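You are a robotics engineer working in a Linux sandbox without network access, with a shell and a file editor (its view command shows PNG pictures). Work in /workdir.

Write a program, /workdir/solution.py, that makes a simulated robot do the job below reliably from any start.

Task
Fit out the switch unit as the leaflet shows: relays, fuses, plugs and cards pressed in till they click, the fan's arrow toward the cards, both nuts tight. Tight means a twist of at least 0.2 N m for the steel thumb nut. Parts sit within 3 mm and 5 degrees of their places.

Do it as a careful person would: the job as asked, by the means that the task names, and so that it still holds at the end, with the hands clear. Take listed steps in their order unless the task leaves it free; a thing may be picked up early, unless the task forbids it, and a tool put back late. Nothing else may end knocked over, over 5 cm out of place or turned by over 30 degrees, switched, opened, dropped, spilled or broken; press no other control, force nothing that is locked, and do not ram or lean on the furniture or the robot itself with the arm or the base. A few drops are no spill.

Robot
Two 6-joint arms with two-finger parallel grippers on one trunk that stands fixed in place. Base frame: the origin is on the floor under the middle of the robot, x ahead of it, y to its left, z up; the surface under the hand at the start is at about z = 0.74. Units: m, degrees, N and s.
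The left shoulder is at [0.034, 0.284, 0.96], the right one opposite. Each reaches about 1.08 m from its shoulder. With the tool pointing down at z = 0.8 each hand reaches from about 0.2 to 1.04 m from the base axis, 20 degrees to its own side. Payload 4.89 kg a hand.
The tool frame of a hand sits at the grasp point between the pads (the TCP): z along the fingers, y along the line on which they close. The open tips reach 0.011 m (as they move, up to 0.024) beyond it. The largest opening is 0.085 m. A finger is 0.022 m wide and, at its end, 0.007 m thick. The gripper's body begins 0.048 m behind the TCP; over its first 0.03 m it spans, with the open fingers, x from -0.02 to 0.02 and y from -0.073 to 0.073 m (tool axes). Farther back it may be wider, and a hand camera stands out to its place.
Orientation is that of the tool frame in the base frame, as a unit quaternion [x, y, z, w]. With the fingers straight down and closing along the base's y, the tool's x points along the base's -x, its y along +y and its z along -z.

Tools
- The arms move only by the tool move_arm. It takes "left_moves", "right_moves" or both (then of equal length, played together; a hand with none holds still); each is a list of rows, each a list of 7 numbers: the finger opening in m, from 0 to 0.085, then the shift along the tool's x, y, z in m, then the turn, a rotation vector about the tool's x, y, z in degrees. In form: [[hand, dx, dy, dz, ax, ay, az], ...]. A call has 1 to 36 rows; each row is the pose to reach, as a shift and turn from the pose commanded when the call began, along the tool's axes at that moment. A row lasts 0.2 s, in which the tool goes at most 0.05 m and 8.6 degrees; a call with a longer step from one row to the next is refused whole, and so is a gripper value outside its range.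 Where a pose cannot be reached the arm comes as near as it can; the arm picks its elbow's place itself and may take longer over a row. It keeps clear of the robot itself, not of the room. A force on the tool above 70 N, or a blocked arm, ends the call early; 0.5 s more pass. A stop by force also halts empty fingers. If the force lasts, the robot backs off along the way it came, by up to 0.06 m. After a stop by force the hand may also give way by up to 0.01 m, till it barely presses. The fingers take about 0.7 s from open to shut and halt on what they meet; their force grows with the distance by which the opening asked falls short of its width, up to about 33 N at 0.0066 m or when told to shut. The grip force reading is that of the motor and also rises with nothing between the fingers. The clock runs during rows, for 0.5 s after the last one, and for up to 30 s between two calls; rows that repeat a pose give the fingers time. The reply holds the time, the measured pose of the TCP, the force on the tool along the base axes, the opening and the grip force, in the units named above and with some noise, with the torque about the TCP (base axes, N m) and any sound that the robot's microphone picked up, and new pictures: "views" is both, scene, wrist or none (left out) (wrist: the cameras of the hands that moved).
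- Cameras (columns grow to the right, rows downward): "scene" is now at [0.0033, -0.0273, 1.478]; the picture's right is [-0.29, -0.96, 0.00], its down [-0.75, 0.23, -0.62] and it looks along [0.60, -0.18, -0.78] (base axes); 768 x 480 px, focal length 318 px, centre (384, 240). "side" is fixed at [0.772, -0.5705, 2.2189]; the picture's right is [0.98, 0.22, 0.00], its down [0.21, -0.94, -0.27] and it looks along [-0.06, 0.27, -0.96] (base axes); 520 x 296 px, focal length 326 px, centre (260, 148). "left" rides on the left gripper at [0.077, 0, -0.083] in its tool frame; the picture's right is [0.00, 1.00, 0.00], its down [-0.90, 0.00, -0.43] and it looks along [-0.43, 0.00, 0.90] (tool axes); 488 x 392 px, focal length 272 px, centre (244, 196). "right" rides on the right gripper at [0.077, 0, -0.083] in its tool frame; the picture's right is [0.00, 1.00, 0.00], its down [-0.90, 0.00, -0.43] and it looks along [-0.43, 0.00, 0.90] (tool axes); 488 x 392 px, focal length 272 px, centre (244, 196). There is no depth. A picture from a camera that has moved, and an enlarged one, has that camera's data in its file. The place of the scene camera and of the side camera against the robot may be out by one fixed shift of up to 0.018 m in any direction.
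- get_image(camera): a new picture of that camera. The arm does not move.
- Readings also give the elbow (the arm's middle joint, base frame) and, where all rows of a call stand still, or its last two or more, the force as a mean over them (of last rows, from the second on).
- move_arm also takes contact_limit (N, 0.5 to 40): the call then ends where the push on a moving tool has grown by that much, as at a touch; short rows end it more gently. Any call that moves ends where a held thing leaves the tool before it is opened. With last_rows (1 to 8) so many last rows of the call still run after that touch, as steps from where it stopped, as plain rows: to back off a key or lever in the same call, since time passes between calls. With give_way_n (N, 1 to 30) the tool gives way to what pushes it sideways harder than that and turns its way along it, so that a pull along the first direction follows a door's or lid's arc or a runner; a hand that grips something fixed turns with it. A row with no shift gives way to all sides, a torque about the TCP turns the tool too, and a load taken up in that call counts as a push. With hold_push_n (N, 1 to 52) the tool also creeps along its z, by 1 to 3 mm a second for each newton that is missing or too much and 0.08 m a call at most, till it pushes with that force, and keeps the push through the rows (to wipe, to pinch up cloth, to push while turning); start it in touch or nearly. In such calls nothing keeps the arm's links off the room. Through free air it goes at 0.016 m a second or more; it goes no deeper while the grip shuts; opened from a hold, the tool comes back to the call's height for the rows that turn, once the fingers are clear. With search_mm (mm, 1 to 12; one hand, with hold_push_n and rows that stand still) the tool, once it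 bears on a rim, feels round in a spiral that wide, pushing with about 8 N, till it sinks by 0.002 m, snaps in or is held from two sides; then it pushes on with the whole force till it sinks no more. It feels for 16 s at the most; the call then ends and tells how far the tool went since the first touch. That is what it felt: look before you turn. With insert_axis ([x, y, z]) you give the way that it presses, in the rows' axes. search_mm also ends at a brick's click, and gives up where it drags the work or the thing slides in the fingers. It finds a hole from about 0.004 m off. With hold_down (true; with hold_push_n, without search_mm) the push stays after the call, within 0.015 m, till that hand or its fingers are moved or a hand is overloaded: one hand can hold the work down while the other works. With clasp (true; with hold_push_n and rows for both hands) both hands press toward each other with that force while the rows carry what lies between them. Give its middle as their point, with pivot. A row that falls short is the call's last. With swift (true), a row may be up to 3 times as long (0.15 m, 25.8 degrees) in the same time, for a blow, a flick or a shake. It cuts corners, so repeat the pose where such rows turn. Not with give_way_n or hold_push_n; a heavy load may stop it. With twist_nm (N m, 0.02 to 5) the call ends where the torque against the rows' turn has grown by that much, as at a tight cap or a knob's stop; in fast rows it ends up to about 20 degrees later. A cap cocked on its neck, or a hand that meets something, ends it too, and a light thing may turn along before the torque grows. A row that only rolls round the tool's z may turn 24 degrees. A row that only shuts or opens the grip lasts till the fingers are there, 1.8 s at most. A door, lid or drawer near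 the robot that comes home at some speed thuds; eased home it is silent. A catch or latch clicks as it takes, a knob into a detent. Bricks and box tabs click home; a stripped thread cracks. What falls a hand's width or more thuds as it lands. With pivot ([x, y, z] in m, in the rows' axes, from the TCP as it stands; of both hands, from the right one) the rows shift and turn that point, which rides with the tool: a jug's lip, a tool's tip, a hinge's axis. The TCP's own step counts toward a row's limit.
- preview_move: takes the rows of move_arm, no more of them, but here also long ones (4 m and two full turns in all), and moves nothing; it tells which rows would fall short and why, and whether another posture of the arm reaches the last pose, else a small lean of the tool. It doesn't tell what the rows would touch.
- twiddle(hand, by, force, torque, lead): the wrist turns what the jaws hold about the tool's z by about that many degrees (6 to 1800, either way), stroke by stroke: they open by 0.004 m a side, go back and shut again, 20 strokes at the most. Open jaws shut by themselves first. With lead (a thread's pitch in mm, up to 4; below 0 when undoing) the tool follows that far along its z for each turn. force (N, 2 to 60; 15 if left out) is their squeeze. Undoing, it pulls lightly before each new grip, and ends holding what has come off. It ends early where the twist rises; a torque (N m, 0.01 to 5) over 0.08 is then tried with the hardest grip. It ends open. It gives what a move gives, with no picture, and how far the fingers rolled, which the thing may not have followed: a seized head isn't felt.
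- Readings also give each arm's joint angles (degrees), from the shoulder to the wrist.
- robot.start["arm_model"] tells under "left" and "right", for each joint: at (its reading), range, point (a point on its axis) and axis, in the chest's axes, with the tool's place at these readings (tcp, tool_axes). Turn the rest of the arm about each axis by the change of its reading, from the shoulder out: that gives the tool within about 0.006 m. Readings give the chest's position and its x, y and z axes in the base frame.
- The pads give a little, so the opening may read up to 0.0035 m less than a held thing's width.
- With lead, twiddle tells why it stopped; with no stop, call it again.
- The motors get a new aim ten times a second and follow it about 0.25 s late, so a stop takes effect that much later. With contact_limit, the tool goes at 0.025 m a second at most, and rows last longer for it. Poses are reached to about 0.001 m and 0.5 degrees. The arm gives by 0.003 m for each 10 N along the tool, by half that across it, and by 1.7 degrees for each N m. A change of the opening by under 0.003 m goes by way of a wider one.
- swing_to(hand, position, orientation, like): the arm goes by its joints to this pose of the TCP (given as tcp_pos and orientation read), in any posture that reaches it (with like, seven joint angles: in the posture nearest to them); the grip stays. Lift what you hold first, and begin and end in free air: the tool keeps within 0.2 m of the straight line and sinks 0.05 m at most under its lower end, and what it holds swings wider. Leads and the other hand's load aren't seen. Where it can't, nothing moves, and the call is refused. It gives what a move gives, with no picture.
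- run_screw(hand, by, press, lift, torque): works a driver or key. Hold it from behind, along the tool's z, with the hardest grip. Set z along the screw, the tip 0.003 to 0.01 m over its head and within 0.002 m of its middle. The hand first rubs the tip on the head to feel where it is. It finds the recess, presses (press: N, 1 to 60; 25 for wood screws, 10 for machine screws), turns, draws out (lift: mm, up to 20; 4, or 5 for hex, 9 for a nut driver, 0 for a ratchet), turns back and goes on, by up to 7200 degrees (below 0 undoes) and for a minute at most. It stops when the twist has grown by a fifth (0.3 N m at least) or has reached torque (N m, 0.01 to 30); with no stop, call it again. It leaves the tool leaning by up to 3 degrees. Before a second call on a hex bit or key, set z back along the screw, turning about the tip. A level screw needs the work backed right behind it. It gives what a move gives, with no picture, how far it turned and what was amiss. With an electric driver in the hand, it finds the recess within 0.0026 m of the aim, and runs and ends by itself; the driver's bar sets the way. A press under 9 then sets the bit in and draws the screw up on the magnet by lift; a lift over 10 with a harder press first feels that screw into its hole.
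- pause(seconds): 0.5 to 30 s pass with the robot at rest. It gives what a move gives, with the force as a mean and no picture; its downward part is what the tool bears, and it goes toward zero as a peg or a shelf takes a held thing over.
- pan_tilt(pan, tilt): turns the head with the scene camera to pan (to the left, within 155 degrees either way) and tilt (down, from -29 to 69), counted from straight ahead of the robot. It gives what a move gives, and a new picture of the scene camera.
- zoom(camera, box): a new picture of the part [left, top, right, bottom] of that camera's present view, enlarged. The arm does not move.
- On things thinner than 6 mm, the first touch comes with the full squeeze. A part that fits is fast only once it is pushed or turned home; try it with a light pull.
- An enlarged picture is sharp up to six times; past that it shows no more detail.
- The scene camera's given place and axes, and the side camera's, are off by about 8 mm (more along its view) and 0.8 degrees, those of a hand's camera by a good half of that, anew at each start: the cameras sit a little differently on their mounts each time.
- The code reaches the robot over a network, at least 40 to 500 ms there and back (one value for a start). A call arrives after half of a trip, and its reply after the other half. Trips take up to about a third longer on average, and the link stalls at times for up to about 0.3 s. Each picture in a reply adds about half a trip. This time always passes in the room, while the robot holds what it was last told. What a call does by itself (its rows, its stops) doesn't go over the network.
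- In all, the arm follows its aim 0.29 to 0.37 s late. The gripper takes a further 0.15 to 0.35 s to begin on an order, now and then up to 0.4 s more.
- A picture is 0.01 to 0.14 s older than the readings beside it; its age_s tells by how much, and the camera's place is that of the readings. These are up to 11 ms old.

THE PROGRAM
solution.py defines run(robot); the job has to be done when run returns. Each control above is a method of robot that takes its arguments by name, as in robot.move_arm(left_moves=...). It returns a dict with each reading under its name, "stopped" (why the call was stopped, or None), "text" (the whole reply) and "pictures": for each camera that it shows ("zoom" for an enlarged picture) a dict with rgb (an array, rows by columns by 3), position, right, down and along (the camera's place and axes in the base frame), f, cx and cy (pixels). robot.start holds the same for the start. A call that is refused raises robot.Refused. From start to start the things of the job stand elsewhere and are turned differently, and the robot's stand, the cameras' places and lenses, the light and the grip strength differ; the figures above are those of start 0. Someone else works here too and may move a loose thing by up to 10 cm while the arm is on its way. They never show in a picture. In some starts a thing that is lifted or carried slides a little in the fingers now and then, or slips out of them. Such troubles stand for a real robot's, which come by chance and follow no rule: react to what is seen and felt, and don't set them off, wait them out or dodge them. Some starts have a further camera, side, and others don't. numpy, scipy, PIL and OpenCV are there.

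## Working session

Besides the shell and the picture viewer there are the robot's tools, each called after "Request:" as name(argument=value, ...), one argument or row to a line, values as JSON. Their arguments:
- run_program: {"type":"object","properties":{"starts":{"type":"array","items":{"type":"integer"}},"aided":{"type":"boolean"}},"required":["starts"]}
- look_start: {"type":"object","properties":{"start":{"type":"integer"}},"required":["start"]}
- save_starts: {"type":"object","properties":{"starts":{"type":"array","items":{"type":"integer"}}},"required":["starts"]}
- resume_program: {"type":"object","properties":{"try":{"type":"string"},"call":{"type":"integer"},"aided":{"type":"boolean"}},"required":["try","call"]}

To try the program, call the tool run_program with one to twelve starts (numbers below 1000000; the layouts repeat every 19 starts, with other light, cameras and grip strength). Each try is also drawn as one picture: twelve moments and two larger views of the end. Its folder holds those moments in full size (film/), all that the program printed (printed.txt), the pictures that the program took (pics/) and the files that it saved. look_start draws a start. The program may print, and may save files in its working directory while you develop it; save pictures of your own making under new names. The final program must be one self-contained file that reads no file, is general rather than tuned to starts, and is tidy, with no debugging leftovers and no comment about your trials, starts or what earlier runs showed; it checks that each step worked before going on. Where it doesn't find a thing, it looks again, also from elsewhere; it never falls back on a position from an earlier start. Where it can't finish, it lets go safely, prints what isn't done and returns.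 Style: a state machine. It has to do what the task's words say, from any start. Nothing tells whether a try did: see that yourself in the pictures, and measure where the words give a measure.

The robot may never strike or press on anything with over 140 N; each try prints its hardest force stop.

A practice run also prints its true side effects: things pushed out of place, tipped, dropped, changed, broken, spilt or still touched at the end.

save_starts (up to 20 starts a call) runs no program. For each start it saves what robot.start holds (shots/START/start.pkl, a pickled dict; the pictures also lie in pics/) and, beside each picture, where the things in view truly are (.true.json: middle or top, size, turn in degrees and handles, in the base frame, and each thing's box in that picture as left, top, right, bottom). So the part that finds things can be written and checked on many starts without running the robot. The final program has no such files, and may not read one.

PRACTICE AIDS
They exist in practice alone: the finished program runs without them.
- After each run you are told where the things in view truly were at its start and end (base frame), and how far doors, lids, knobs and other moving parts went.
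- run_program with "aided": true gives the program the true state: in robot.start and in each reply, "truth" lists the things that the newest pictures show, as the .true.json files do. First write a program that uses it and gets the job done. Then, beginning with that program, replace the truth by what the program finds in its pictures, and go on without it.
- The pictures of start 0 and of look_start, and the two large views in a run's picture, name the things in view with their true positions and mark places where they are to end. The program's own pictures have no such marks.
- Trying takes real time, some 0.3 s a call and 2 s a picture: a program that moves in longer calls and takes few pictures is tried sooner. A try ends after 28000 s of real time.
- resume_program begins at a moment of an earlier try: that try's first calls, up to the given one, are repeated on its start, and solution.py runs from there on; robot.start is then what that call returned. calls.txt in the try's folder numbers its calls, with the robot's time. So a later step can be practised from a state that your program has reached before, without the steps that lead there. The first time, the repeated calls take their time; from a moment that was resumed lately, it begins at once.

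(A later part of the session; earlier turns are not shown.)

```bash
cd /workdir; cat src/h_finder.py
```

```text
# ---------------------------------------------------------------- finding the parts

LOOKALIKES = {"green": ("board",), "black": ("dull", "grey", "white", "board"),
              "grey": ("dull", "black", "white", "board", "green"), "white": ("dull", "grey")}
SEARCH_ORDER = ([CARDS[3]], [CARDS[2]], [CARDS[0]], [RACK, KIT_TRAY, FAN], PLUGS, [BAR, RELAYS[1], FUSES[3]],
                [RELAYS[0], FUSES[0]], [FUSES[1]], [FUSES[2]], [CARDS[1]], [FILTER], [NUT])
HEIGHTS = np.array([0.008, 0.022, 0.038, 0.06, 0.084])
CELL = 0.004
FLAT, FREE = np.array([1, 1, 0, 0, 0, 1]), np.ones(6)
RANDOM = np.random.default_rng(0)
ANY_WAY_UP = pose(rotation=Rotation.random(1200, RANDOM).as_matrix())

# A kind at a pose: the area (mm²) in the pictures that speaks for it, that area's share of all that
# speaks, and the share of its edges that were found.
Match = collections.namedtuple("Match", "kind pose area purity quality", defaults=[None, None, 0.0, 0.0, 0.0])


class Sight:
    """A view beside what the known things should show in it."""

    def __init__(self, view, world, without=None):
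        self.view = view
        depths, self.colours = view.render(world.things(without))
        self.depths = cv2.erode(depths, np.ones((2, 2)))
        self.colours[~world.on_bench(view.on_level(view.coarse, world.level)) & (self.colours == "none")] = "print"
        self._evidence = {}

    def evidence(self, colour):
        """Per pixel, from -1 to 1: against the colour, or for it where nothing known accounts for it.

        Steel has no colour to go by; what speaks for it is a cluster of edges on the smooth bench.
        """
        if colour not in self._evidence:
            if colour == "steel":
                known = self.spread(self.colours != "none", 5)
                votes = 2 * ramp(cv2.GaussianBlur(length(self.field), (0, 0), self.view.f / 90), 0.25, 0.4) - 1
            else:
                known = self.spread(np.isin(self.colours, (colour, "print", "hand", *LOOKALIKES.get(colour, ()))), 3)
                like = np.maximum(self.view.mask(colour), self.view.mask("board") if colour == "green" else 0)
                against = (1 - like) * (1 - 0.7 * self.view.mask("vivid") * (1 - known))
                votes = like - against * (1 - self.view.mask("dark") if colour == "grey" else 1)
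            self._evidence[colour] = np.minimum(votes, 1 - known).astype(np.float32)
        return self._evidence[colour]

    def spread(self, cells, size):
        """A mask of cells, grown to squares of this size, as one of pixels."""
        return cv2.resize(cv2.dilate(cells.astype(np.float32), np.ones((size, size))), tuple(self.view.size.tolist()))

    def shows(self, local):
        """Which points, in rows and in the camera's frame, are in the picture and not hidden."""
        pixels = self.view.pixels(local)
        return self.view.inside(pixels) & (local[..., 2] < sample(self.depths, (pixels - 1) / STRIDE) + 2 * MM)

    def read(self, local, colour):
        """The evidence at rows of points in the camera's frame; none for hidden ones."""
        return sample(self.evidence(colour), self.view.pixels(local)) * self.shows(local)

    def field(self):
        return self.view.edge_field(max(1.0, self.view.f / 300))

    def weigh_contours(self, shape, poses):
        """A nut is weighed by how well its rims and flanks lie on edges."""
        points, tangents, shows = shape.contours
        relative = (inverse(self.view.pose) @ poses).astype(np.float32)
        shows = shows[((inverse(relative)[:, :3, 3] - shape.middle) @ SIDES.T).argmax(1)]
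        some = shows.any(0)
        local = apply(relative, points[some])
        along = self.view.alignment(self.field, local, tangents[some] @ relative[:, :3, :3].swapaxes(1, 2))
        areas = 12.0 * shows[:, some] * self.shows(local) * (local[..., 2] < 0.42)
        return np.array([((along - 0.2) * areas).sum(1) / 0.4, areas.sum(1)])

    def weigh(self, kind, poses):
        """Per pose: the area (mm²) that the evidence is for less that which it is against, and both added."""
        if kind is NUT:
            return self.weigh_contours(kind.shape, poses)
        points, normals, colours, shows = kind.shape.skin
        relative = inverse(self.view.pose) @ poses
        eyes = unit_vector(inverse(relative)[:, :3, 3] - kind.shape.middle)
        areas = (eyes @ normals.T).clip(0) * shows[(eyes @ SIDES.T).argmax(1)]
        local = apply(relative.astype(np.float32), points.astype(np.float32))
        votes = []
        for colour in np.unique(colours):
            vote = self.read(local[:, colours == colour], colour) * areas[:, colours == colour]
            votes.append(vote if colour in (kind.colour, "black") else vote + 1.5 * vote.clip(0))
        votes = np.hstack(votes)
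        return np.array([votes.sum(1), np.abs(votes).sum(1)])


def best_views(views, point, radius, things, count=4):
    """The views that show most of what is within the radius of the point."""
    points = point + radius * SIDES[SIDES[:, 2] > 0.25][::3]
    shares = [(view.inside(view.project(points), 4) & view.unhidden(points, things)).mean() for view in views]
    costs = [length(view.pose[:3, 3] - point) / view.f / (share + 0.01) for view, share in zip(views, shares)]
    return [views[i] for i in np.argsort(costs) if shares[i] > 0.3][:count]


def spots(world, sights, kinds):
    """Middles of the patches in the kinds' colour that nothing known accounts for, the clearest first."""
    tallest = max(apply(kind.rests, kind.shape.points)[..., 2].max() for kind in kinds)
    grids = np.array([plan_grid(world.bench @ shift(z=height), BENCH_X, BENCH_Y, CELL)
                      for height in HEIGHTS[HEIGHTS < tallest + 0.028]], np.float32)
    net, total = np.zeros((2, *grids.shape[:3]))
    for sight in sights:
        votes = sight.read(apply(inverse(sight.view.pose).astype(np.float32), np.vstack(grids)), kinds[0].colour)
        net, total = net + votes.reshape(net.shape), total + np.abs(votes).reshape(net.shape)
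    strength = np.where(net > 0.3 * (total + 0.5), net, 0)
    solid = cv2.morphologyEx(strength.any(0).astype(np.uint8), cv2.MORPH_CLOSE, np.ones((3, 3)))
    solid = cv2.morphologyEx(solid, cv2.MORPH_OPEN, np.ones((2, 2)), anchor=(0, 0))
    _, labels, stats, _ = cv2.connectedComponentsWithStats(solid)
    found = []
    for label in np.flatnonzero(stats[1:, cv2.CC_STAT_AREA] >= 8) + 1:
        weights = strength[:, labels == label].ravel() + 1e-9
        if stats[label, cv2.CC_STAT_AREA] * CELL ** 2 < 12 * max(kind.shape.radius for kind in kinds) ** 2:
            middle = np.average(grids[:, labels == label].reshape(-1, 3), 0, weights)
            found.append((np.sort(weights)[-60:].sum(), middle))
    return [middle for _, middle in sorted(found, key=lambda pair: -pair[0])]


def nut_spots(world, sights):
    """The places on the free bench where a nut would fit the edges best, the clearest first."""
    points = plan_grid(world.bench, BENCH_X, BENCH_Y, 2.5 * MM).reshape(-1, 3)
    points = points[world.on_bench(points)]
    net, total = np.zeros((2, len(points)))
    for sight in sights:
        near = np.flatnonzero(sight.view.inside(sight.view.project(points)) & (length(points - sight.view.pose[:3, 3]) < 0.5))
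        for some in np.array_split(near, len(near) // 5000 + 1) if len(near) else ():
            net[some], total[some] = sight.weigh(NUT, pose(points[some])) + (net[some], total[some])
    purity, obstacles, found = net / (total + 150), Obstacles(world.things()), []
    while purity.max() > 0.12 and len(found) < 6:
        point = points[purity.argmax()]
        purity[length(points - point) < 0.015] = 0
        if obstacles.nearest(point + Z * 0.008) > 0.008:
            found.append(point + NUT.heart)
    return found


def climb(kind, sights, poses, spread, freedom, floor):
    """The few best, unlike matches near the poses; `freedom` scales the shifts and turns that are tried."""
    shape = kind.shape

    def weigh(candidates):
        return sum(sight.weigh(kind, candidates) for sight in sights)

    def leaders(candidates, areas, count):
        chosen = []
        for i in np.argsort(-areas)[:20 * count]:
            distance, angle = gap_between(candidates[chosen], (candidates[i] @ kind.twins)[:, None])
            if len(chosen) < count and not np.any((angle < 25) & (distance < shape.radius)):
                chosen.append(i)
        return candidates[chosen]

    areas = weigh(poses)[0]
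    for count, scale in zip((24, 16, 10, 6, 4, 3, 3, 3), spread * 0.72 ** np.arange(8)):
        poses = leaders(poses, areas, count)
        size = len(poses), int(sum(freedom) * max(4, 30 / len(poses))), 2, 3
        steps = RANDOM.normal(size=size) * (RANDOM.random(size) < 0.5) * scale * (np.arange(size[1]) > 0)[:, None, None]
        steps = (steps @ poses[:, None, :3, :3].swapaxes(-1, -2)).reshape(*size[:2], 6) * freedom
        turns = Rotation.from_rotvec(steps[..., 3:].reshape(-1, 3) * 1.2 / shape.radius).as_matrix()
        middles = apply(poses, shape.middle)[:, None]
        trials = pose(middles + steps[..., :3], turns.reshape(steps.shape[:2] + (3, 3))) @ pose(-middles) @ poses[:, None]
        trials[..., 2, 3] += (floor - apply(trials, shape.points)[..., 2].min(-1)).clip(0)
        areas = weigh(trials.reshape(-1, 4, 4))[0].reshape(steps.shape[:2])
        poses, areas = trials[np.arange(len(poses)), areas.argmax(1)], areas.max(1)
    net, total = weigh(poses)
    swollen = poses @ pose(shape.middle, np.eye(3) * 1.5) @ pose(-shape.middle)
    net -= (weigh(swollen)[0] * 1.5 ** 2 - net).clip(0)
    return [Match(kind, T, area, area / (whole + 300)) for T, area, whole in zip(poses, net, total)]


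def lying_matches(kind, sights, point, level):
    """Matches of a kind that rests on the bench and is seen at the point."""
    eye = sights[0].view.pose[:3, 3]
    poses = (turn(Z, np.arange(0, 360, 15.0))[:, None] @ kind.rests).reshape(-1, 4, 4)
    middles = apply(poses, kind.heart) + Z * level
    seen = eye + (point - eye) * ((middles[:, 2] - eye[2]) / (point[2] - eye[2]))[:, None]
    starts = plan_grid(pose(point), (-0.006, 0.007), (-0.006, 0.007), 2 * MM).reshape(-1, 3) if kind is NUT else (seen, point)
    poses = np.concatenate([pose((at - middles) * (1, 1, 0) + Z * level) @ poses for at in starts])
    return climb(kind, sights, poses, kind.shape.radius / 5, FLAT, level - MM)


def leaning_matches(kind, sights, point, level):
    """Matches of a kind that is at the point, propped up in any way."""
    turns = ANY_WAY_UP[kind.off_rest(ANY_WAY_UP) < 50]
    matches = climb(kind, sights, pose(point) @ turns @ pose(-kind.heart), kind.shape.radius / 5, FREE, level)
    return [match for match in matches if kind.off_rest(match.pose) < 55]


def is_flat(kind, T, level):
    """Does the part rest on the bench in one of its usual ways?"""
    return kind.off_rest(T) < 1 and np.abs(kind.rests[:, 2, 3] + level - T[2, 3]).min() < 0.5 * MM


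def sharpen(match, views, world, without=None):
    """The match with its pose refined on the edges."""
    reach = max(3 * MM, match.kind.shape.radius / 12)
    slack = (reach / MM,) * 2 + ((0.01, 0.01, 0.01, 6) if is_flat(match.kind, match.pose, world.level) else (3, 6, 6, 6))
    T, quality = fit_pose(match.kind.shape, views, match.pose, slack, (reach, reach / 2, 1.2 * MM), world.things(without))
    return match._replace(pose=T, quality=quality)


def sharpest(matches, sights, world, without=None):
    """Of the matches that explain about as much as the best, the one whose edges fit, with its marks in place."""
    matches, views = sorted(matches, key=lambda match: -match.area), [sight.view for sight in sights]
    rivals = [sharpen(match, views, world, without) for match in matches[:4] if match.area > max(0.8 * matches[0].area, 0)]
    best = max(rivals, key=lambda match: match.area * (match.quality + 0.3), default=Match())
    if best.kind is None:
        return best
    guises = best.pose @ best.kind.guises
    truest = sum(sight.weigh(best.kind, guises)[0] for sight in sights).argmax()
    return sharpen(best._replace(pose=guises[truest]), views, world, without) if truest else best


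def identify(world, colour, point, views, without=None):
    """The kind and pose that best explain a patch of colour."""
    things = world.things(without)
    kinds = list(dict.fromkeys(p.kind for p in world.pieces if p.kind.colour == colour and p.place is None))
    views = best_views(views, point, 0.7 * min(kind.shape.radius for kind in kinds), things)
    if not views:
        return Match()
    sights = [Sight(view, world, without) for view in views]
    matches = sorted((match for kind in kinds for match in lying_matches(kind, sights, point, world.level)),
                     key=lambda match: -match.area)
    obstacles, flat = Obstacles(things), matches[0]
    ways = unit_vector(np.array([view.pose[:3, 3] - point for view in views]))
    if angle_of((ways @ ways.T).min()) > 15:
        for kind in list(dict.fromkeys(match.kind for match in matches if match.kind.faces))[:2]:
            if obstacles.nearest(point) < kind.shape.radius + 0.005 or flat.purity < 0.6:
                for match in leaning_matches(kind, sights, point, world.level):
                    propped = obstacles.clearance(kind.shape, match.pose[None], 0.01)[0] < 3 * MM
                    matches.append(match._replace(area=match.area / (1.1 if propped else 1.6)))
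    best = sharpest(matches, sights, world, without)
    log(colour, point, best, matches, len(views))
    return best


def merit(match):
    """Above zero for a match that can be believed, about 0.5 for a clear one."""
    return match.purity * match.quality if match.purity > 0.35 and match.quality > 0.28 else 0.0


def locate_rack(world, views):
    """Find the rack under the cards that stand in it."""
    racked = [piece.pose for piece in world.parts if piece.kind in CARDS and piece.loose and piece.pose[2, 2] > 0.99]
    seen = best_views(views, racked[0][:3, 3] + Z * 0.03, 0.09, world.things()) if racked else []
    if not seen:
        return
    starts = np.array([shift(*T[:2, 3], world.level) @ turn(Z, heading(T)) @ shift(-x * MM)
                       for T in racked for x in RACK_SLOT_X])
    misses = length(apply(starts, np.outer(RACK_SLOT_X, X * MM))[:, :, None] - [T[:3, 3] for T in racked]).min(1).max(1)
    sights = [Sight(view, world) for view in seen]
    fits = [fit_pose(RACK.shape, seen, T, (1, 1, 0.01, 0.01, 0.01, 2), (4 * MM, 2 * MM), world.things())
            for T in starts[misses < misses.min() + 0.006]]
    world.rack.pose = max(fits, key=lambda result: result[1] + 0.5 * purity_at(RACK, result[0], sights))[0]


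def standing_filter(slot, views, world, without=None):
    """In the rack the filter can't be told by its colour: find it along a slot by its edges."""
    fits = [fit_pose(FILTER.shape, views, slot @ shift(y=y * MM), (2, 3, 0.2, 0.01, 1, 2), (3 * MM, 1.5 * MM, 1.2 * MM),
                     world.things(without), slot) for y in (-8, -4, 0, 4, 8)]
    T, quality = max(fits, key=lambda result: result[1])
    return Match(FILTER, T, 1.0, 0.5, quality)


def read_rack(world, views, pieces):
    """Look in the rack's free slots for the cards and the filter, if they are missing or seem to lie about the rack."""
    slots = np.array([world.rack.pose @ shift(x * MM, 0, RACK_FLOOR * MM) for x in RACK_SLOT_X])
    doubtful = [piece for piece in pieces if piece.kind in (*CARDS, FILTER) and (piece.missing or (
        length(piece.middle - world.rack.middle) < 0.16 and length(slots[:, :3, 3] - piece.pose[:3, 3]).min() > 0.012))]
    earlier = [Match(piece.kind, piece.pose, 1.0, piece.merit * 0.6, 1.0) for piece in doubtful]
    for piece in doubtful:
        piece.pose = None
    for piece, best in zip(doubtful, earlier):
        others = [other.pose[:3, 3] for other in world.parts if other.pose is not None] + [np.zeros(3)]
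        for slot in slots:
            seen = best_views(views, apply(slot, Z * 0.07), 0.03, world.things())
            if seen and length(others - slot[:3, 3]).min() > 0.015:
                sights = [Sight(view, world) for view in seen]
                match = standing_filter(slot, seen, world) if piece.kind is FILTER else sharpest(
                    climb(piece.kind, sights, slot @ RACK.twins, 2 * MM, FLAT, world.level), sights, world)
                log('slot', slot[:3, 3], match, [], len(seen))
                best = match if merit(match) > best.purity * best.quality else best
        piece.pose, piece.merit = best.pose, best.purity * best.quality


def discover(world, views):
    """Account for the patches of colour in the views with missing pieces; a clearer match ousts a doubtful one.

    Returns the patches that are left over, each as (the pieces that it might be, its middle).
    """
    leads, sought, rack_read = [], [piece for piece in world.parts if piece.missing], False
    for kinds in SEARCH_ORDER:
        if RACK in kinds and world.rack.missing:
            locate_rack(world, views)
        if kinds[0] not in CARDS and not world.rack.missing and not rack_read:
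            read_rack(world, views, sought)
            rack_read = True
        wanted, tried = [piece for piece in world.pieces if piece.missing and piece.kind in kinds], [np.zeros(3)]
        unexplained = []
        while any(piece.missing or piece.merit < 0.2 for piece in wanted) and len(tried) < 10:
            sights = [Sight(view, world) for view in views]
            found = (nut_spots(world, sights) if NUT in kinds else []) + spots(world, sights, [piece.kind for piece in wanted])
            fresh = [point for point in found if length(tried + world.decoys[kinds[0].colour] - point).min() > 0.012]
            if not fresh:
                break
            tried.append(fresh[0])
            match = identify(world, kinds[0].colour, fresh[0], views)
            if not merit(match) and all(length(point - fresh[0]) > 0.05 for point in unexplained):
                unexplained.append(fresh[0])
            for piece in sorted((p for p in wanted if p.kind is match.kind), key=lambda p: p.loose * p.merit)[:1]:
                if merit(match) > piece.loose * piece.merit:
                    piece.pose, piece.merit = match.pose, merit(match)
        leads += [(wanted, point) for point in unexplained[:2]]
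    return leads


def purity_at(kind, T, sights):
    """From -1 to 1: how clearly the colours in the sights speak against the part at this pose, or for it."""
    net, total = sum((sight.weigh(kind, T[None])[:, 0] for sight in sights), np.zeros(2))
    return net / (total + 30)


def shown(world, piece, views):
    """False if the views speak against the piece being where it is thought to be."""
    seen = best_views(views, piece.heart, 0.5 * piece.kind.shape.radius, world.things(piece))
    purity = purity_at(piece.kind, piece.pose, [Sight(view, world, piece) for view in seen])
    log("  shown", piece.kind.name, len(seen), round(purity, 2))
    return purity > -0.1


def forget_absent(world, views):
    """Count as missing the loose pieces that the views don't show where they were."""
    for piece in [piece for piece in world.pieces if piece.loose]:
        racked = piece.kind is FILTER and piece.pose[2, 2] > 0.99
        if world.rack.missing if racked else not shown(world, piece, views):
            piece.lose(piece.heart)


# ---------------------------------------------------------------- finding a part between the pads

def slides_near(count, spread):
    """Random slides in the plane of the pads, spread by so many mm across, degrees, and mm along."""
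    steps = RANDOM.normal(size=(count, 3)) * (RANDOM.random((count, 3)) < 0.7) * spread
    return pose(steps * (MM, 0, MM)) @ turn(Y, steps[:, 1])


def likely_slides(kind, sight, edges, pads, expected, down):
    """The few unlike slides that best bring a held part's edges and colours onto those in the view."""
    view, rest = sight.view, inverse(pads) @ expected
    slides = pose(np.outer(np.arange(0, 34, 1.5), down * MM))[:, None] @ [np.eye(4), *slides_near(89, (3, 8, 3))]
    points, tangents = (rows[edges.index].astype(np.float32) for rows in kind.shape.edges)
    weights = 0.3 + np.abs(edges.normals[:, 1])
    area = sight.weigh(kind, expected[None])[1, 0] + 30
    for blur, count, spread in ((1.2, 16, 1.5), (0.6, 6, 0.6), (0.4, 4, 0)):
        slides = slides.reshape(-1, 4, 4)
        relative = (inverse(view.pose) @ pads @ slides @ rest).astype(np.float32)
        along = view.alignment(view.edge_field(blur * MM * view.f / 0.13), apply(relative, points),
                               tangents @ relative[:, :3, :3].swapaxes(1, 2))
        scores = (along @ weights / weights.sum() + 0.25 * sight.weigh(kind, pads @ slides @ rest)[0] / area
                  - 0.002 * gap_between(slides, np.eye(4))[1])
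        chosen = []
        for i in np.argsort(-scores)[:400]:
            distance, angle = gap_between(slides[chosen], slides[i])
            if len(chosen) < count and not np.any((distance < 2 * MM) & (angle < 4)):
                chosen.append(i)
        slides = slides[chosen, None] @ [np.eye(4), *slides_near(40, np.multiply((1, 2, 1), spread))]
    return slides[:, 0]


def held_pose(kind, view, world, grasped, latest, width, trust):
    """A held part's pose in the tool frame, and the share of its edges that were found.

    It can only have slid or turned in the plane of the pads, and most likely slides down. `trust`
    (0 to 1) is how firmly it is taken to be where it was grasped, or else where it was seen latest.
    """
    shape, things, sight = kind.shape, world.things(), Sight(view, world)
    pads, beliefs = view.tool @ shift(z=tip_reach(width) - 0.008), view.tool @ np.array([grasped, latest])
    down = unit_vector(-pads[2, :3] * (1, 0, 1))
    edges = Edges(view, shape, beliefs[1], MM, things)
    if len(edges.index) < 5:
        return latest, 0.0
    fits = [fit_pose(shape, [view], T, (0.7, 0.3, 0.4, 0.3, 1.2, 0.3), (2.5 * MM, 1.2 * MM), things, view.tool) for T in beliefs]
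    fits += [fit_pose(shape, [view], pads @ slide @ inverse(pads) @ beliefs[1], (1, 0.3, 1, 0.3, 2, 0.3), (1.5 * MM, MM),
                      things, view.tool) for slide in likely_slides(kind, sight, edges, pads, beliefs[1], down)]
    area = sight.weigh(kind, beliefs[1:])[1, 0] + 30

    def score(result):
        T = result[0]
        slides = inverse(pads) @ T @ inverse(beliefs) @ pads
        doubt = 0.04 + 30 * length(np.cross(slides[:, :3, 3], down)).min() + 0.012 * gap_between(T, beliefs[0])[1]
        return (Edges(view, shape, T, MM, things).support() / (0.1 + np.abs(edges.normals[:, 1])).sum()
                + 0.1 * sight.weigh(kind, T[None])[0, 0] / area - trust * doubt * (result is not fits[0]))

    T, quality = max(fits, key=score)
    log("held", fits[0], T, quality, fits, score)
    return inverse(view.tool) @ T, quality
```

```bash
cd /workdir; cat src/i_scout.py src/l_job.py src/e_world.py
```

```text
# ---------------------------------------------------------------- looking at the bench

class Scout:
    """Looks over the bench with the hand cameras and keeps the world up to date."""

    def __init__(self, pilot):
        self.pilot, self.world = pilot, pilot.world

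    def sweep(self, distance, views=(), near=None, radius=np.inf):
        """Yield views till they and the given ones show each bit of the bench, within a radius of a point, twice."""
        world = self.world
        cells = plan_grid(world.bench @ shift(z=0.012), (BENCH_X[0], 0.62), BENCH_Y, 0.03).reshape(-1, 3)
        cells = cells[world.on_bench(cells)]
        if near is not None:
            cells = cells[length((cells - near)[:, :2]) < radius]
        cells[Obstacles([(UNIT, world.unit)]).nearest(cells) == 0, 2] += BOARD_HEIGHT
        need = np.where(apply(inverse(world.bench), cells)[:, 0] < 0.5, 2.0, 1.0)
        close = length(cells[:, None] - cells) < 0.4 * distance

        def covered(view):
            return (view.inside(view.project(cells), 15) & view.unhidden(cells, world.things())
                    & (length(cells - view.pose[:3, 3]) < 1.55 * distance))

        def loss(arm, tools, cameras):
            local = apply(inverse(cameras), cells[need > 0])
            across, down = np.moveaxis(local[..., :2] / local[..., 2:], -1, 0)
            seen = (np.abs(across) < 0.8) & (down > -0.65) & (down < 0.15) & (length(local) < 1.55 * distance)
            gain = seen @ need[need > 0]
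            return -6 * gain / max(gain.max(), 1)

        need = (need - sum(covered(view) for view in views)).clip(0)
        while (close @ need).max() > 0.25 * close.sum(1).max():
            wanted = close @ need
            here = self.pilot.active.pose[:3, 3] if self.pilot.active else cells.mean(0)
            target = np.argmax((wanted > 0.25 * close.sum(1).max()) * (wanted / wanted.max() - 3 * length(cells - here) + 9))
            try:
                view = self.pilot.look(cells[target], distance, loss).picture()
            except Setback:
                need[close[target]] = 0
                continue
            need = (need - np.maximum(covered(view), 0.5 * close[target])).clip(0)
            yield view

    def close_up(self, point, radius, without=None, unlike=()):
        """An enlarged, slanting view of what is round a point, from another side than the views that it is to be unlike."""
        ways = [unit_vector(view.pose[:3, 3] - point) for view in unlike]

        def cost(arm, tools, cameras):
            return 8 * sum(ramp(angle_of(-cameras[:, :3, 2] @ way), 40, 15) for way in ways) + 2 * ramp(lean(cameras), 22, 0)

        return self.pilot.look(point, 0.14 + radius, cost, without=without).picture(point, 2.4 * radius + 0.03)

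    def close_ups(self, point, radius, without=None):
        first = self.close_up(point, radius, without)
        return [first, self.close_up(point, radius, without, [first])]

    def take_in(self, views):
        """Find the missing pieces in the views, with a closer look at what is left unexplained."""
        for pieces, point in discover(self.world, views):
            radii = [piece.kind.shape.radius for piece in pieces if piece.missing]
            if radii:
                with contextlib.suppress(Setback):
                    discover(self.world, views + self.close_ups(point, max(radii) + 0.015))

    def refresh(self, distance, near=None, radius=np.inf):
        """Look the bench over again, or a part of it, and take in what has changed."""
        views = list(self.sweep(distance, near=near, radius=radius))
        forget_absent(self.world, views)
        self.take_in(views)

    def check_rack(self, piece):
        """Look closely at the rack, and for the piece in its slots."""
        world, rack = self.world, self.world.rack
        views = self.close_ups(rack.middle, RACK.shape.radius, rack)
        believed, piece.pose = piece.pose, None
        match = identify(world, RACK.colour, rack.middle, views, rack)
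        log("inspect", rack, match)
        if match.kind is RACK and merit(match):
            rack.pose = match.pose
        read_rack(world, views, [piece])
        if piece.missing:
            piece.pose = believed

    def inspect(self, piece):
        """Settle from two close-ups what lies where the piece was seen, and just how. Returns them if it is the piece."""
        world, kind = self.world, piece.kind
        if kind is FILTER and world.at_rack(piece):
            self.check_rack(piece)
        point, views = piece.heart, self.close_ups(piece.middle, kind.shape.radius, piece)
        match = standing_filter(piece.pose, views, world, piece) if kind is FILTER and world.at_rack(piece) else Match()
        if match.quality < 0.45:
            match = identify(world, kind.colour, point, views, piece)
        log("inspect", piece, match)
        if not merit(match):
            world.decoys[kind.colour].append(point)
            piece.lose(point)
            return None
        owner = piece if match.kind is kind else min(
            (other for other in world.pieces if other.kind is match.kind and other.place is None), key=lambda p: p.merit)
        piece.pose, piece.merit, piece.last_seen = owner.pose, 0.0, point
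        owner.pose, owner.merit = match.pose, 1.0
        return views if owner is piece else None

    def standing(self, piece):
        """How far a fitted piece stands above its seat, and how far it is tipped; both infinite if it isn't in its place."""
        shape, things = piece.kind.shape, self.world.things(piece)
        views = [self.pilot.active.picture(piece.middle, 2.2 * shape.radius + 0.02)]
        starts = [shift(z=up * MM) for up in (0, 3, 7)] + [pose(way * 4 * MM) for way in (X, -X, Y, -Y)]
        while True:
            views.append(self.close_up(piece.middle, shape.radius, piece, views))
            T, quality = max((fit_pose(shape, views, start @ piece.pose, (0.5, 0.5, 2, 2, 2, 1.5), (3 * MM, 1.5 * MM, MM), things)
                              for start in starts), key=lambda result: result[1])
            offset, tipped = apply(T, shape.middle) - piece.middle, gap_between(T, piece.pose)[1]
            there = quality > 0.25 and length(offset[:2]) < 2.5 * MM and tipped < 12
            log("standing", piece, offset, T, quality, views)
            if there and -2 * HOME < offset[2] < HOME and tipped < STRAIGHT or len(views) == 3:
                return (offset[2], tipped) if there else (np.inf, np.inf)


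# ---------------------------------------------------------------- the job

MOST_SETBACKS = 10
# Ever wider searches for a missing part: the camera's distance, and the radius round where it was last seen.
SEARCHES = ((0.22, 0.15), (0.26, 0.35), (0.28, np.inf), (0.22, np.inf))


class Job:
    """The state machine. Each state is a method that returns the next state, or None at the end."""

    def __init__(self, robot):
        self.rig = Rig(robot)
        self.world = self.pilot = self.scout = self.planner = None
        self.place = self.piece = self.plan = self.hold = self.views = None
        self.setbacks, self.searches, self.rounds = collections.Counter(), 0, 0
        self.fast = self.checked = False

    def run(self):
        state = self.calibrate
        while state is not None:
            log("state", self, state)
            try:
                state = state()
            except Setback as setback:
                print(f"{self.step}: {setback}")
                log("setback", setback)
                self.setbacks[self.step] += 1
                state = self.recover if self.setbacks[self.step] <= MOST_SETBACKS else self.finish

    @property
    def step(self):
        return self.place.name if self.place else "setting up"

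    def undone(self):
        done = [piece.place.name for piece in self.world.parts if piece.place] if self.world else []
        return [place for place in LEAFLET_STEPS if place.name not in done]

    # -- looking

    def calibrate(self):
        unit, head_view = spot_unit(self.rig)
        self.world = World(unit)
        locate_leaflet(self.world, head_view)
        self.pilot = Pilot(self.rig, self.world)
        self.scout, self.planner = Scout(self.pilot), Planner(self.pilot)
        self.views = calibrate(self.pilot)
        return self.survey

    def survey(self):
        self.scout.take_in(self.views + list(self.scout.sweep(0.28, self.views)))
        self.views = None
        log("surveyed", self)
        return self.select

    def select(self):
        """Take up the leaflet's next step, with the nearest piece of the right kind."""
        if not self.undone():
            return self.finish if self.checked else self.review
        if self.place is not self.undone()[0]:
            self.place, self.searches, self.planner.failures = self.undone()[0], 0, []
        pieces = [piece for piece in self.world.parts if piece.kind is self.place.kind and piece.place is None]
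        seat = apply(self.world.unit @ self.place.seat, np.zeros(3))
        self.piece = min(pieces, key=lambda piece: length(piece.heart - seat) - piece.merit if piece.loose else 9)
        return self.inspect if self.piece.loose else self.search

    def search(self):
        near = self.piece.last_seen
        if near is None:
            self.searches = max(self.searches, 2)
        if self.searches >= len(SEARCHES):
            self.searches = 0
            self.world.decoys.clear()
            self.setbacks[self.step] += MOST_SETBACKS // 3
            raise Setback(f"the {self.piece.kind.name} is nowhere to be seen")
        distance, radius = SEARCHES[self.searches]
        self.searches += 1
        self.scout.refresh(distance, near, radius)
        if self.piece.missing and self.piece.kind in (*CARDS, FILTER) and self.world.rack.loose:
            self.scout.check_rack(self.piece)
        return self.select

    def inspect(self):
        self.views = self.scout.inspect(self.piece)
        return self.choose_grip if self.views else self.select

    # -- handling

    def choose_grip(self):
        for_place = self.piece.kind is self.place.kind
        self.plan = self.planner.plan_among(self.piece, self.place) if for_place else self.planner.plan(self.piece)
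        log("plan", self)
        if self.plan.arm is None:
            raise Setback(f"no grip reaches the {self.piece.kind.name}")
        if self.plan.piece is not self.piece:
            self.piece = self.plan.piece
            return self.inspect
        return self.grip

    def grip(self):
        self.hold = Hold(self.pilot, self.plan)
        self.planner.failures.append((self.plan.arm, self.plan.tool))
        self.hold.take(self.views)
        self.planner.failures.pop()
        self.searches = 0
        self.hold.measure()
        return self.insert if self.plan.rest is None else self.set_down

    def set_down(self):
        onward = self.place if self.piece.kind is self.place.kind else None
        self.hold.set_down(self.planner.free_spot(self.hold.plan, self.hold.held, onward))
        return self.select

    def insert(self):
        hold, place = self.hold, self.place
        seat, opening = self.planner.fitting(hold.plan, place, hold.held)
        if seat is None:
            raise Setback(f"the {place.kind.name} sits badly in the hand")
        for hold.trust in (1.0, 0.35, 0.35):
            if hold.start_nut(place, seat) if place.kind is NUT else hold.insert(place, seat):
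                break
            hold.check(back_out(hold.arm, place.depth + 0.015 + seat[2, 3] - hold.pose[2, 3]))
        else:
            raise Setback(f"the {place.kind.name} won't go in")
        hold.release(opening)
        self.piece.pose, self.piece.place = seat, place
        self.fast, self.rounds = hold.latched or not (place.clicks or place.kind is NUT), 0
        back_out(hold.arm, 0.03 if place.kind is NUT else HOVER)
        return self.tighten if place.kind is NUT else self.verify

    def tighten(self):
        self.fast = tighten(self.pilot, self.hold.arm, self.piece.pose)
        back_out(self.hold.arm, HOVER)
        return self.verify

    def press(self):
        clicks = self.rig.clicks
        press(self.pilot, *self.planner.pressing(self.piece), 34 if self.piece.place.clicks else 12)
        self.fast = self.fast or self.rig.clicks > clicks
        return self.verify

    # -- checking

    def verify(self):
        """See that the piece sits in its place and is fast; press or tighten it if it isn't quite."""
        piece = self.piece
        proud, tipped = self.scout.standing(piece)
        leeway = 1.6 if self.rounds >= 2 else 1
        if self.fast and proud < leeway * HOME and tipped < leeway * STRAIGHT:
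            return self.select
        if np.isfinite(proud) and self.rounds < 3:
            self.rounds += 1
            return self.tighten if piece.kind is NUT else self.press
        piece.place = None
        raise Setback(f"the {piece.kind.name} doesn't sit in its place")

    def review(self):
        """Look at every fitted part once more, and closely at any that seems to have left its place."""
        self.checked = True
        views = list(self.scout.sweep(0.22, near=self.world.unit[:3, 3], radius=0.19))
        for piece in self.world.parts:
            if not shown(self.world, piece, views) and np.isinf(self.scout.standing(piece)[0]):
                print(f"{piece.place.name}: the {piece.kind.name} has left its place")
                piece.lose(piece.heart)
        return self.select

    # -- troubles and the end

    def recover(self):
        """Get the hand clear and empty, then carry on from what there is to see."""
        arm = self.pilot.active if self.pilot else None
        if arm is None or self.place is None:
            return self.calibrate if self.views is None or arm is None else self.survey
        holding = self.piece.held and self.hold.firm
        if self.piece.held and not holding:
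            self.piece.lose(arm.pose[:3, 3] * (1, 1, 0) + Z * self.world.level)
        elif not holding and arm.opening == 0 and arm.width > 2 * MM:
            arm.set_fingers(arm.width + 0.008)
        back_out(arm, HOVER)
        if holding:
            return self.set_down
        if self.piece.loose:
            self.scout.refresh(0.22, self.piece.heart, 0.13)
        return self.select

    def finish(self):
        """Let go of what is held, take the hands clear and tell what is left to do."""
        for step in (self.let_go, lambda: self.pilot and self.pilot.park()):
            try:
                step()
            except Setback as setback:
                print(f"finishing: {setback}")
        left = [place.name for place in self.undone()]
        print("not done: " + ", ".join(left) if left else "the unit is fitted out")

    def let_go(self):
        if self.piece and self.piece.held and self.hold.firm:
            self.set_down()


def run(robot):
    Job(robot).run()


# ---------------------------------------------------------------- what is known of the bench

class Piece:
    """One part: its pose (None while it is missing or in a hand) and the place it has been fitted in."""

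    def __init__(self, kind):
        self.kind, self.pose, self.merit, self.place, self.held = kind, None, 0.0, None, False
        self.last_seen = None

    @property
    def heart(self):
        return apply(self.pose, self.kind.heart)

    @property
    def middle(self):
        return apply(self.pose, self.kind.shape.middle)

    def lose(self, near):
        self.pose, self.merit, self.place, self.held, self.last_seen = None, 0.0, None, False, near

    @property
    def loose(self):
        return self.pose is not None and self.place is None

    @property
    def missing(self):
        return self.pose is None and not self.held


class World:
    def __init__(self, unit):
        self.unit = unit
        self.leaflet = shift(0.09, 0.135)
        self.tray, self.rack = Piece(KIT_TRAY), Piece(RACK)
        self.parts = [Piece(step.kind) for step in LEAFLET_STEPS]
        self.pieces = [self.tray, self.rack, *self.parts]
        self.decoys = collections.defaultdict(list)

    @property
    def bench(self):
        return self.unit @ shift(z=-BOARD_HEIGHT)

    @property
    def level(self):
        return self.unit[2, 3] - BOARD_HEIGHT

    @property
    def stand(self):
        return LEAFLET, self.bench @ self.leaflet @ LEAFLET_LEAN

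    def on_bench(self, points):
        """Which points are over the bench and not under the leaflet."""
        x, y, _ = np.moveaxis(apply(inverse(self.bench), points), -1, 0)
        across, behind, _ = np.moveaxis(apply(inverse(self.bench @ self.leaflet), points), -1, 0)
        under = (np.abs(across) < LEAFLET.hi[0, 0]) & (behind > 0)
        return (x > BENCH_X[0]) & (x < BENCH_X[1]) & (y > BENCH_Y[0]) & (y < BENCH_Y[1]) & ~under

    def at_rack(self, piece):
        """Is the piece in the rack, on it, or right beside it?"""
        foot = piece.middle * (1, 1, 0) + Z * self.level
        return self.rack.loose and Obstacles([(RACK.shape, self.rack.pose)]).nearest(foot) < 0.022

    def things(self, without=None):
        """All that stands on the bench, each as (shape, pose)."""
        known = [piece for piece in self.pieces if piece is not without and piece.pose is not None]
        return [(UNIT, self.unit), self.stand] + [(piece.kind.shape, piece.pose) for piece in known]

    def obstacles(self, without=None, sunk=0.0):
        return Obstacles([(BENCH, shift(z=-sunk) @ self.bench), *self.things(without)])
```

```bash
cd /workdir; cat src/j_planner.py
```

```text
# ---------------------------------------------------------------- choosing a grip

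STEEPEST = 61
HOVER = 0.05
REGRIP_COST = 2.0

# Ways to hold a kind: the tool's poses in the part's frame, the widths between the pads, how poor each hold is.
Grips = collections.namedtuple("Grips", "poses widths flaws")
# What to do with a piece: the tool's pose as it grips, the piece's pose in the hand then, the widths of
# piece and opening, and how it is to rest on the bench afterwards (None: it goes to its place).
Plan = collections.namedtuple("Plan", "cost piece arm tool held width opening rest", defaults=[None] * 6)


@functools.lru_cache(maxsize=None)
def grips_of(kind):
    rows = []
    for axis, lo, hi in kind.faces[:3]:
        width, middle, sides = (hi - lo)[axis], (lo + hi) / 2, np.delete(hi - lo, axis)
        face = np.insert(plan_grid(np.eye(4), (-0.475, 0.5), (-0.475, 0.5), 0.05).reshape(-1, 3)[:, :2] * sides, axis, 0, 1)
        across = pose(middle, np.roll(np.eye(3), axis - 1, 0))
        for frame in across @ turn(Y, np.arange(0, 360, 15.0)):
            x, _, z = (face @ frame[:3, :3]).T
            depths = z.max() + 2 * MM - np.cumsum(np.linspace(1, 4, 14)) * max(0.7 * MM, np.ptp(z) / 45)
            for aside, depth in itertools.product(np.array([0, -4, 4, -8, 8, -11, 11]) * MM, depths):
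                covered = (np.abs(x - aside) < 0.011) & (z < depth) & (z > depth - 0.034)
                area = covered.mean() * sides.prod() / MM ** 2
                if area > 20:
                    off = face[covered].mean(0) * (1, 1, 0.25)
                    flaw = 60 / area + length(off) / 0.005 + abs(aside) / 0.03
                    tool = frame @ shift(aside, 0, depth - tip_reach(width))
                    rows += [(T, width, flaw) for T in (tool, tool @ turn(Z, 180))]
    grips = Grips(*map(np.array, zip(*rows)))
    keep = grips.flaws < 3.5
    for width in np.unique(grips.widths):
        some = grips.widths == width
        keep[some] &= Obstacles([(kind.shape, np.eye(4))]).clearance(gripper(width + 4 * MM), grips.poses[some], 0.002) > MM
    return Grips(*(column[keep] for column in grips))


def steady_rests(kind, level):
    return (shift(z=level) @ kind.rests[:kind.steady, None] @ kind.twins[:4]).reshape(-1, 4, 4)


def way_out(tools):
    """The steepest direction in which open fingers leave what they held."""
    closing = tools[..., :3, 1]
    return unit_vector(Z - closing * closing[..., 2:])


def headroom(tools, width):
    """The height of the hand's lowest point."""
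    corners = gripper(width).points
    return (tools[..., 2, :3] @ corners.T).min(-1) + tools[..., 2, 3]


def tight_cost(gap):
    """The cost of passing something at this gap."""
    return np.where(gap > 0.3 * MM, 5 * ramp(gap, 6 * MM, 0) ** 2, np.inf)


class Planner:
    """Finds the hand and the grip that take a piece to its place, or to a better rest on the bench."""

    def __init__(self, pilot):
        self.pilot, self.world, self.arms = pilot, pilot.world, pilot.rig.arms
        self.failures = []

    def open_costs(self, grips, T):
        """Per grip: its cost for a part at this pose, with nothing near but the bench."""
        tools = T @ grips.poses
        low = np.zeros(len(tools))
        for width in np.unique(grips.widths):
            low[grips.widths == width] = headroom(tools[grips.widths == width], width) - self.world.level
        usable = (lean(tools) < STEEPEST) & (low > 1.2 * MM) & (np.abs(tools[:, 2, 1]) < 0.8)
        return np.where(usable, (lean(tools) / 50) ** 2 + ramp(low, 3 * MM, MM) + 3 * np.abs(tools[:, 2, 1]), np.inf)

    def costs_at(self, grips, T, costs, obstacles, plays):
        """Add what is near and each arm's reach to the costs; also gives the best of the plays (m) for each grip."""
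        tools = T @ grips.poses
        reach = np.array([self.reach_costs(arm, tools, obstacles, np.isfinite(costs)) for arm in self.arms])
        crowding, leaflet = np.full((len(plays), len(tools)), np.inf), Obstacles([self.world.stand])
        for height in (0.06, 0.11, 0.16):
            some = np.flatnonzero(np.isfinite(reach).any(0))
            reach[:, some] += tight_cost(leaflet.clearance(gripper(WIDE), shift(z=height) @ tools[some], 0.012) / 2)
        for width, (row, play) in itertools.product(np.unique(grips.widths), enumerate(plays)):
            some = np.flatnonzero(np.isfinite(reach).any(0) & (grips.widths == width) & (width + play < WIDE))
            gaps = np.full(len(some), 6 * MM)
            for opening, away in ((width, 0), (width + play, 0), (width + play, 0.015), (width + play, 0.04)):
                poses = pose(way_out(tools[some]) * away) @ tools[some]
                gaps = np.minimum(gaps, obstacles.clearance(gripper(opening), poses, 6 * MM))
                some, gaps = some[gaps > 0], gaps[gaps > 0]
            crowding[row, some] = tight_cost(gaps) + 0.5 * (max(plays) - play) / np.ptp(plays)
        return costs + reach + crowding.min(0), np.array(plays)[crowding.argmin(0)]

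    def reach_costs(self, arm, tools, obstacles, wanted):
        costs, tools = np.full(len(tools), np.inf), tools[wanted]
        reserve = np.minimum(arm.reserve(tools), arm.reserve(shift(z=0.08) @ tools))
        wrist = obstacles.nearest(arm.wrist_points(tools)).min(-1) - WRIST_RADIUS
        cost = 2 * ramp(reserve, 0.05, 0) + (arm.roll(tools) / 200) ** 2 + 0.5 * ramp(tools[:, 1, 3] * arm.side, 0, -0.3)
        for other, failed in self.failures:
            distance, angle = np.minimum(gap_between(tools, failed), gap_between(tools, failed @ turn(Z, 180)))
            cost = cost + (3 if other is arm else 2) * (distance < 0.04) * ramp(angle, 45, 15)
        costs[wanted] = np.where((reserve > 0) & (wrist > 0.004), cost, np.inf)
        return costs

    def seat_costs(self, place, grips):
        """Per twin pose, arm and grip: the cost of fitting the part. Also the plays that let it go."""
        rows = []
        for seat in self.world.unit @ place.seat @ place.kind.twins[:4]:
            leans = lean(seat @ grips.poses)
            limit = STEEPEST if place.clicks else 31 if place.kind is not NUT else 8
            swings = np.abs(grips.poses[:, 0, 1]) * (place.kind in CARDS)
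            costs = np.where(leans < limit, (leans / 28) ** 2 + 3 * swings, np.inf)
            rows.append(self.costs_at(grips, seat, costs, self.world.obstacles(), (3 * MM, 7 * MM)))
        return np.array([row[0] for row in rows]), np.array([row[1] for row in rows])

    def rest_costs(self, kind, seating):
        """Per steady rest and grip: the cost of putting the part down so, and of all that then follows."""
        grips = grips_of(kind)
        rests = steady_rests(kind, self.world.level)
        lying = np.array([self.open_costs(grips, T) for T in rests])
        onward = np.full(lying.shape, np.inf)
        for _ in range(3):
            rest_of_way = (grips.flaws + lying + np.minimum(seating, onward.min(0))).min(1)
            onward = lying + REGRIP_COST + rest_of_way[:, None]
        return rests, onward

    def plan(self, piece, place=None):
        """The cheapest way to get the piece to its place or, without one, out of the way.

        In a tight spot the fingers may come at it askew, and turn it as they close.
        """
        grips, obstacles = grips_of(piece.kind), self.world.obstacles(piece, 5 * MM)
        seating = self.seat_costs(place, grips)[0].min(0) if place else np.zeros((2, 1))
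        rests, onward = self.rest_costs(piece.kind, seating.min(0))
        best, heart = Plan(np.inf, piece), piece.heart
        for angle in range(0, 180, 20) if piece.kind is NUT else (0, 15, -15, 30, -30, 42, -42):
            skew = 0 if piece.kind is NUT else angle
            if skew and (best.cost < onward.min() + 3 + abs(skew) / 10 or piece.kind is BAR):
                break
            T = pose(heart) @ turn(Z, angle) @ pose(-heart) @ piece.pose
            after = np.minimum(seating + (0 if place and not skew else np.inf), onward.min(0))
            costs = grips.flaws + self.open_costs(grips, T) + np.where(np.isfinite(after).any(0), 0, np.inf)
            swept = 0.022 * np.sin(np.radians(abs(skew))) + 0.028 * (np.cos(np.radians(skew)) - 1)
            costs, plays = self.costs_at(grips, T, costs, obstacles, swept + np.array([5, 9, 16]) * MM)
            costs = costs + after + abs(skew) / 12 + [[0.2 * (arm is not self.pilot.active)] for arm in self.arms]
            side, i = np.unravel_index(costs.argmin(), costs.shape)
            if costs[side, i] < best.cost:
                rest = None if after[side, i] < onward[:, i].min() else rests[onward[:, i].argmin()]
                best = Plan(costs[side, i], piece, self.arms[side], T @ grips.poses[i], inverse(grips.poses[i]),
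                            grips.widths[i], grips.widths[i] + plays[i], rest)
        return best

    def plan_among(self, piece, place):
        """The plan for the piece or, if that is much easier, for a neighbour that is in its way."""
        best = self.plan(piece, place)
        cost = best.cost
        for other in [other for other in self.world.parts if other.loose and other is not piece]:
            gap = Obstacles([(other.kind.shape, other.pose)]).nearest(piece.heart)
            if cost > 11 and gap < piece.kind.shape.radius + 0.03:
                kept, other.pose = other.pose, None
                freed = self.plan(piece, place).cost
                other.pose = kept
                aside = self.plan(other) if freed < cost - 2 else Plan(np.inf, other)
                if freed + aside.cost / 3 < cost:
                    best, cost = aside, freed + aside.cost / 3
        return best

    def fitting(self, plan, place, held):
        """The part's pose in its place that suits the hand best, and the opening that lets it go there."""
        costs, plays = self.seat_costs(place, Grips(inverse(held)[None], np.array([plan.width]), np.zeros(1)))
        costs = costs[:, self.arms.index(plan.arm), 0]
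        if not np.isfinite(costs).any():
            return None, None
        return self.world.unit @ place.seat @ place.kind.twins[costs.argmin()], plan.width + plays[costs.argmin(), 0]

    def resting(self, plan, held):
        """The part's planned rest on the bench, or the handiest; tipped from that as far as the hand needs."""
        kind, level = plan.piece.kind, self.world.level
        rests = steady_rests(kind, level) if plan.rest is None else [plan.rest]
        tool = min(rests @ inverse(held), key=lean)
        for share in np.linspace(0, 1, 16):
            T = nudge([0, 0, 0, *np.radians(share * rotation_vector(levelled(-tool[:3, 2])))]) @ tool
            lowest = apply(T @ held, kind.shape.points)[:, 2].min()
            if lean(T) < STEEPEST + 2 and headroom(T, plan.width) > lowest - MM:
                break
        x, y, _ = apply(T @ held, kind.shape.middle)
        return shift(-x, -y, level - min(lowest, headroom(T, plan.width))) @ T @ held

    def free_spot(self, plan, held, place):
        """Where on the bench to put the part down, with room all round and in reach of both hands."""
        world, kind, arm = self.world, plan.piece.kind, plan.arm
        obstacles, wanted = world.obstacles(sunk=0.5), np.array([0.48, 0.3 * world.unit[1, 3], world.level])
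        rest = self.resting(plan, held)
        points = plan_grid(world.bench, (-0.4, 0.45), (-0.34, -0.1), 0.03).reshape(-1, 3)
        free = obstacles.nearest(points) - kind.shape.radius
        costs = 6 * ramp(free, 0.09, 0.01) + length(points - wanted) / 0.15
        points, costs = points[np.argsort(costs)[:12]], np.sort(costs)[:12]
        spots = (pose(points * (1, 1, 0))[:, None] @ turn(Z, np.arange(0, 360, 30.0)) @ rest).reshape(-1, 4, 4)
        tools = spots @ inverse(held)
        costs = np.repeat(costs, 12) + arm.effort(arm.pose, tools) / 10
        costs = self.costs_at(Grips(tools, np.full(len(tools), plan.width), None), np.eye(4), costs, obstacles, (0.01, 0.016))[0]
        costs = costs[self.arms.index(arm)] + tight_cost(obstacles.clearance(kind.shape, spots, 6 * MM))
        if place is not None:
            grips = grips_of(kind)
            seating = self.seat_costs(place, grips)[0].min(0)
            then = grips.flaws + self.open_costs(grips, rest) + seating
            for side, i in [np.unravel_index(then.argmin(), then.shape)] * int(np.isfinite(then).any()):
                tools = spots @ grips.poses[i]
                costs += np.minimum(self.reach_costs(self.arms[side], tools, obstacles, np.isfinite(costs))
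                                    + tight_cost(obstacles.clearance(gripper(0.05), tools, 0.02) - 0.014), 6)
        if not np.isfinite(costs).any():
            raise Setback("no free spot on the bench")
        return spots[costs.argmin()]

    def pressing(self, piece):
        """The hand, and its pose, whose shut fingertips rest best on top of a fitted part."""
        starts = np.array([(0, 0, 0.2), (0, 4 * MM, 0.2)])
        tops = starts - [Z * piece.kind.shape.cast(start, -Z[None])[0] for start in starts]
        turns = np.concatenate([turn(Z, np.arange(0, 360, 90.0)) @ turn(axis, tilt) @ DOWN
                                for axis, tilt in ((X, 0), (X, 15), (X, -15), (Y, 15), (Y, -15))])
        poses = (pose(tops)[:, None] @ turns @ shift(z=-tip_reach(0))).reshape(-1, 4, 4)
        costs = self.costs_at(Grips(poses, np.zeros(len(poses)), None), shift(z=4 * MM) @ piece.pose,
                              lean(poses) / 10, self.world.obstacles(), (0, MM))[0]
        costs = costs + [[arm is not self.pilot.active] for arm in self.arms]
        if not np.isfinite(costs).any():
            raise Setback("no way to press the part")
        side, i = np.unravel_index(costs.argmin(), costs.shape)
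        return self.arms[side], piece.pose @ poses[i]
```

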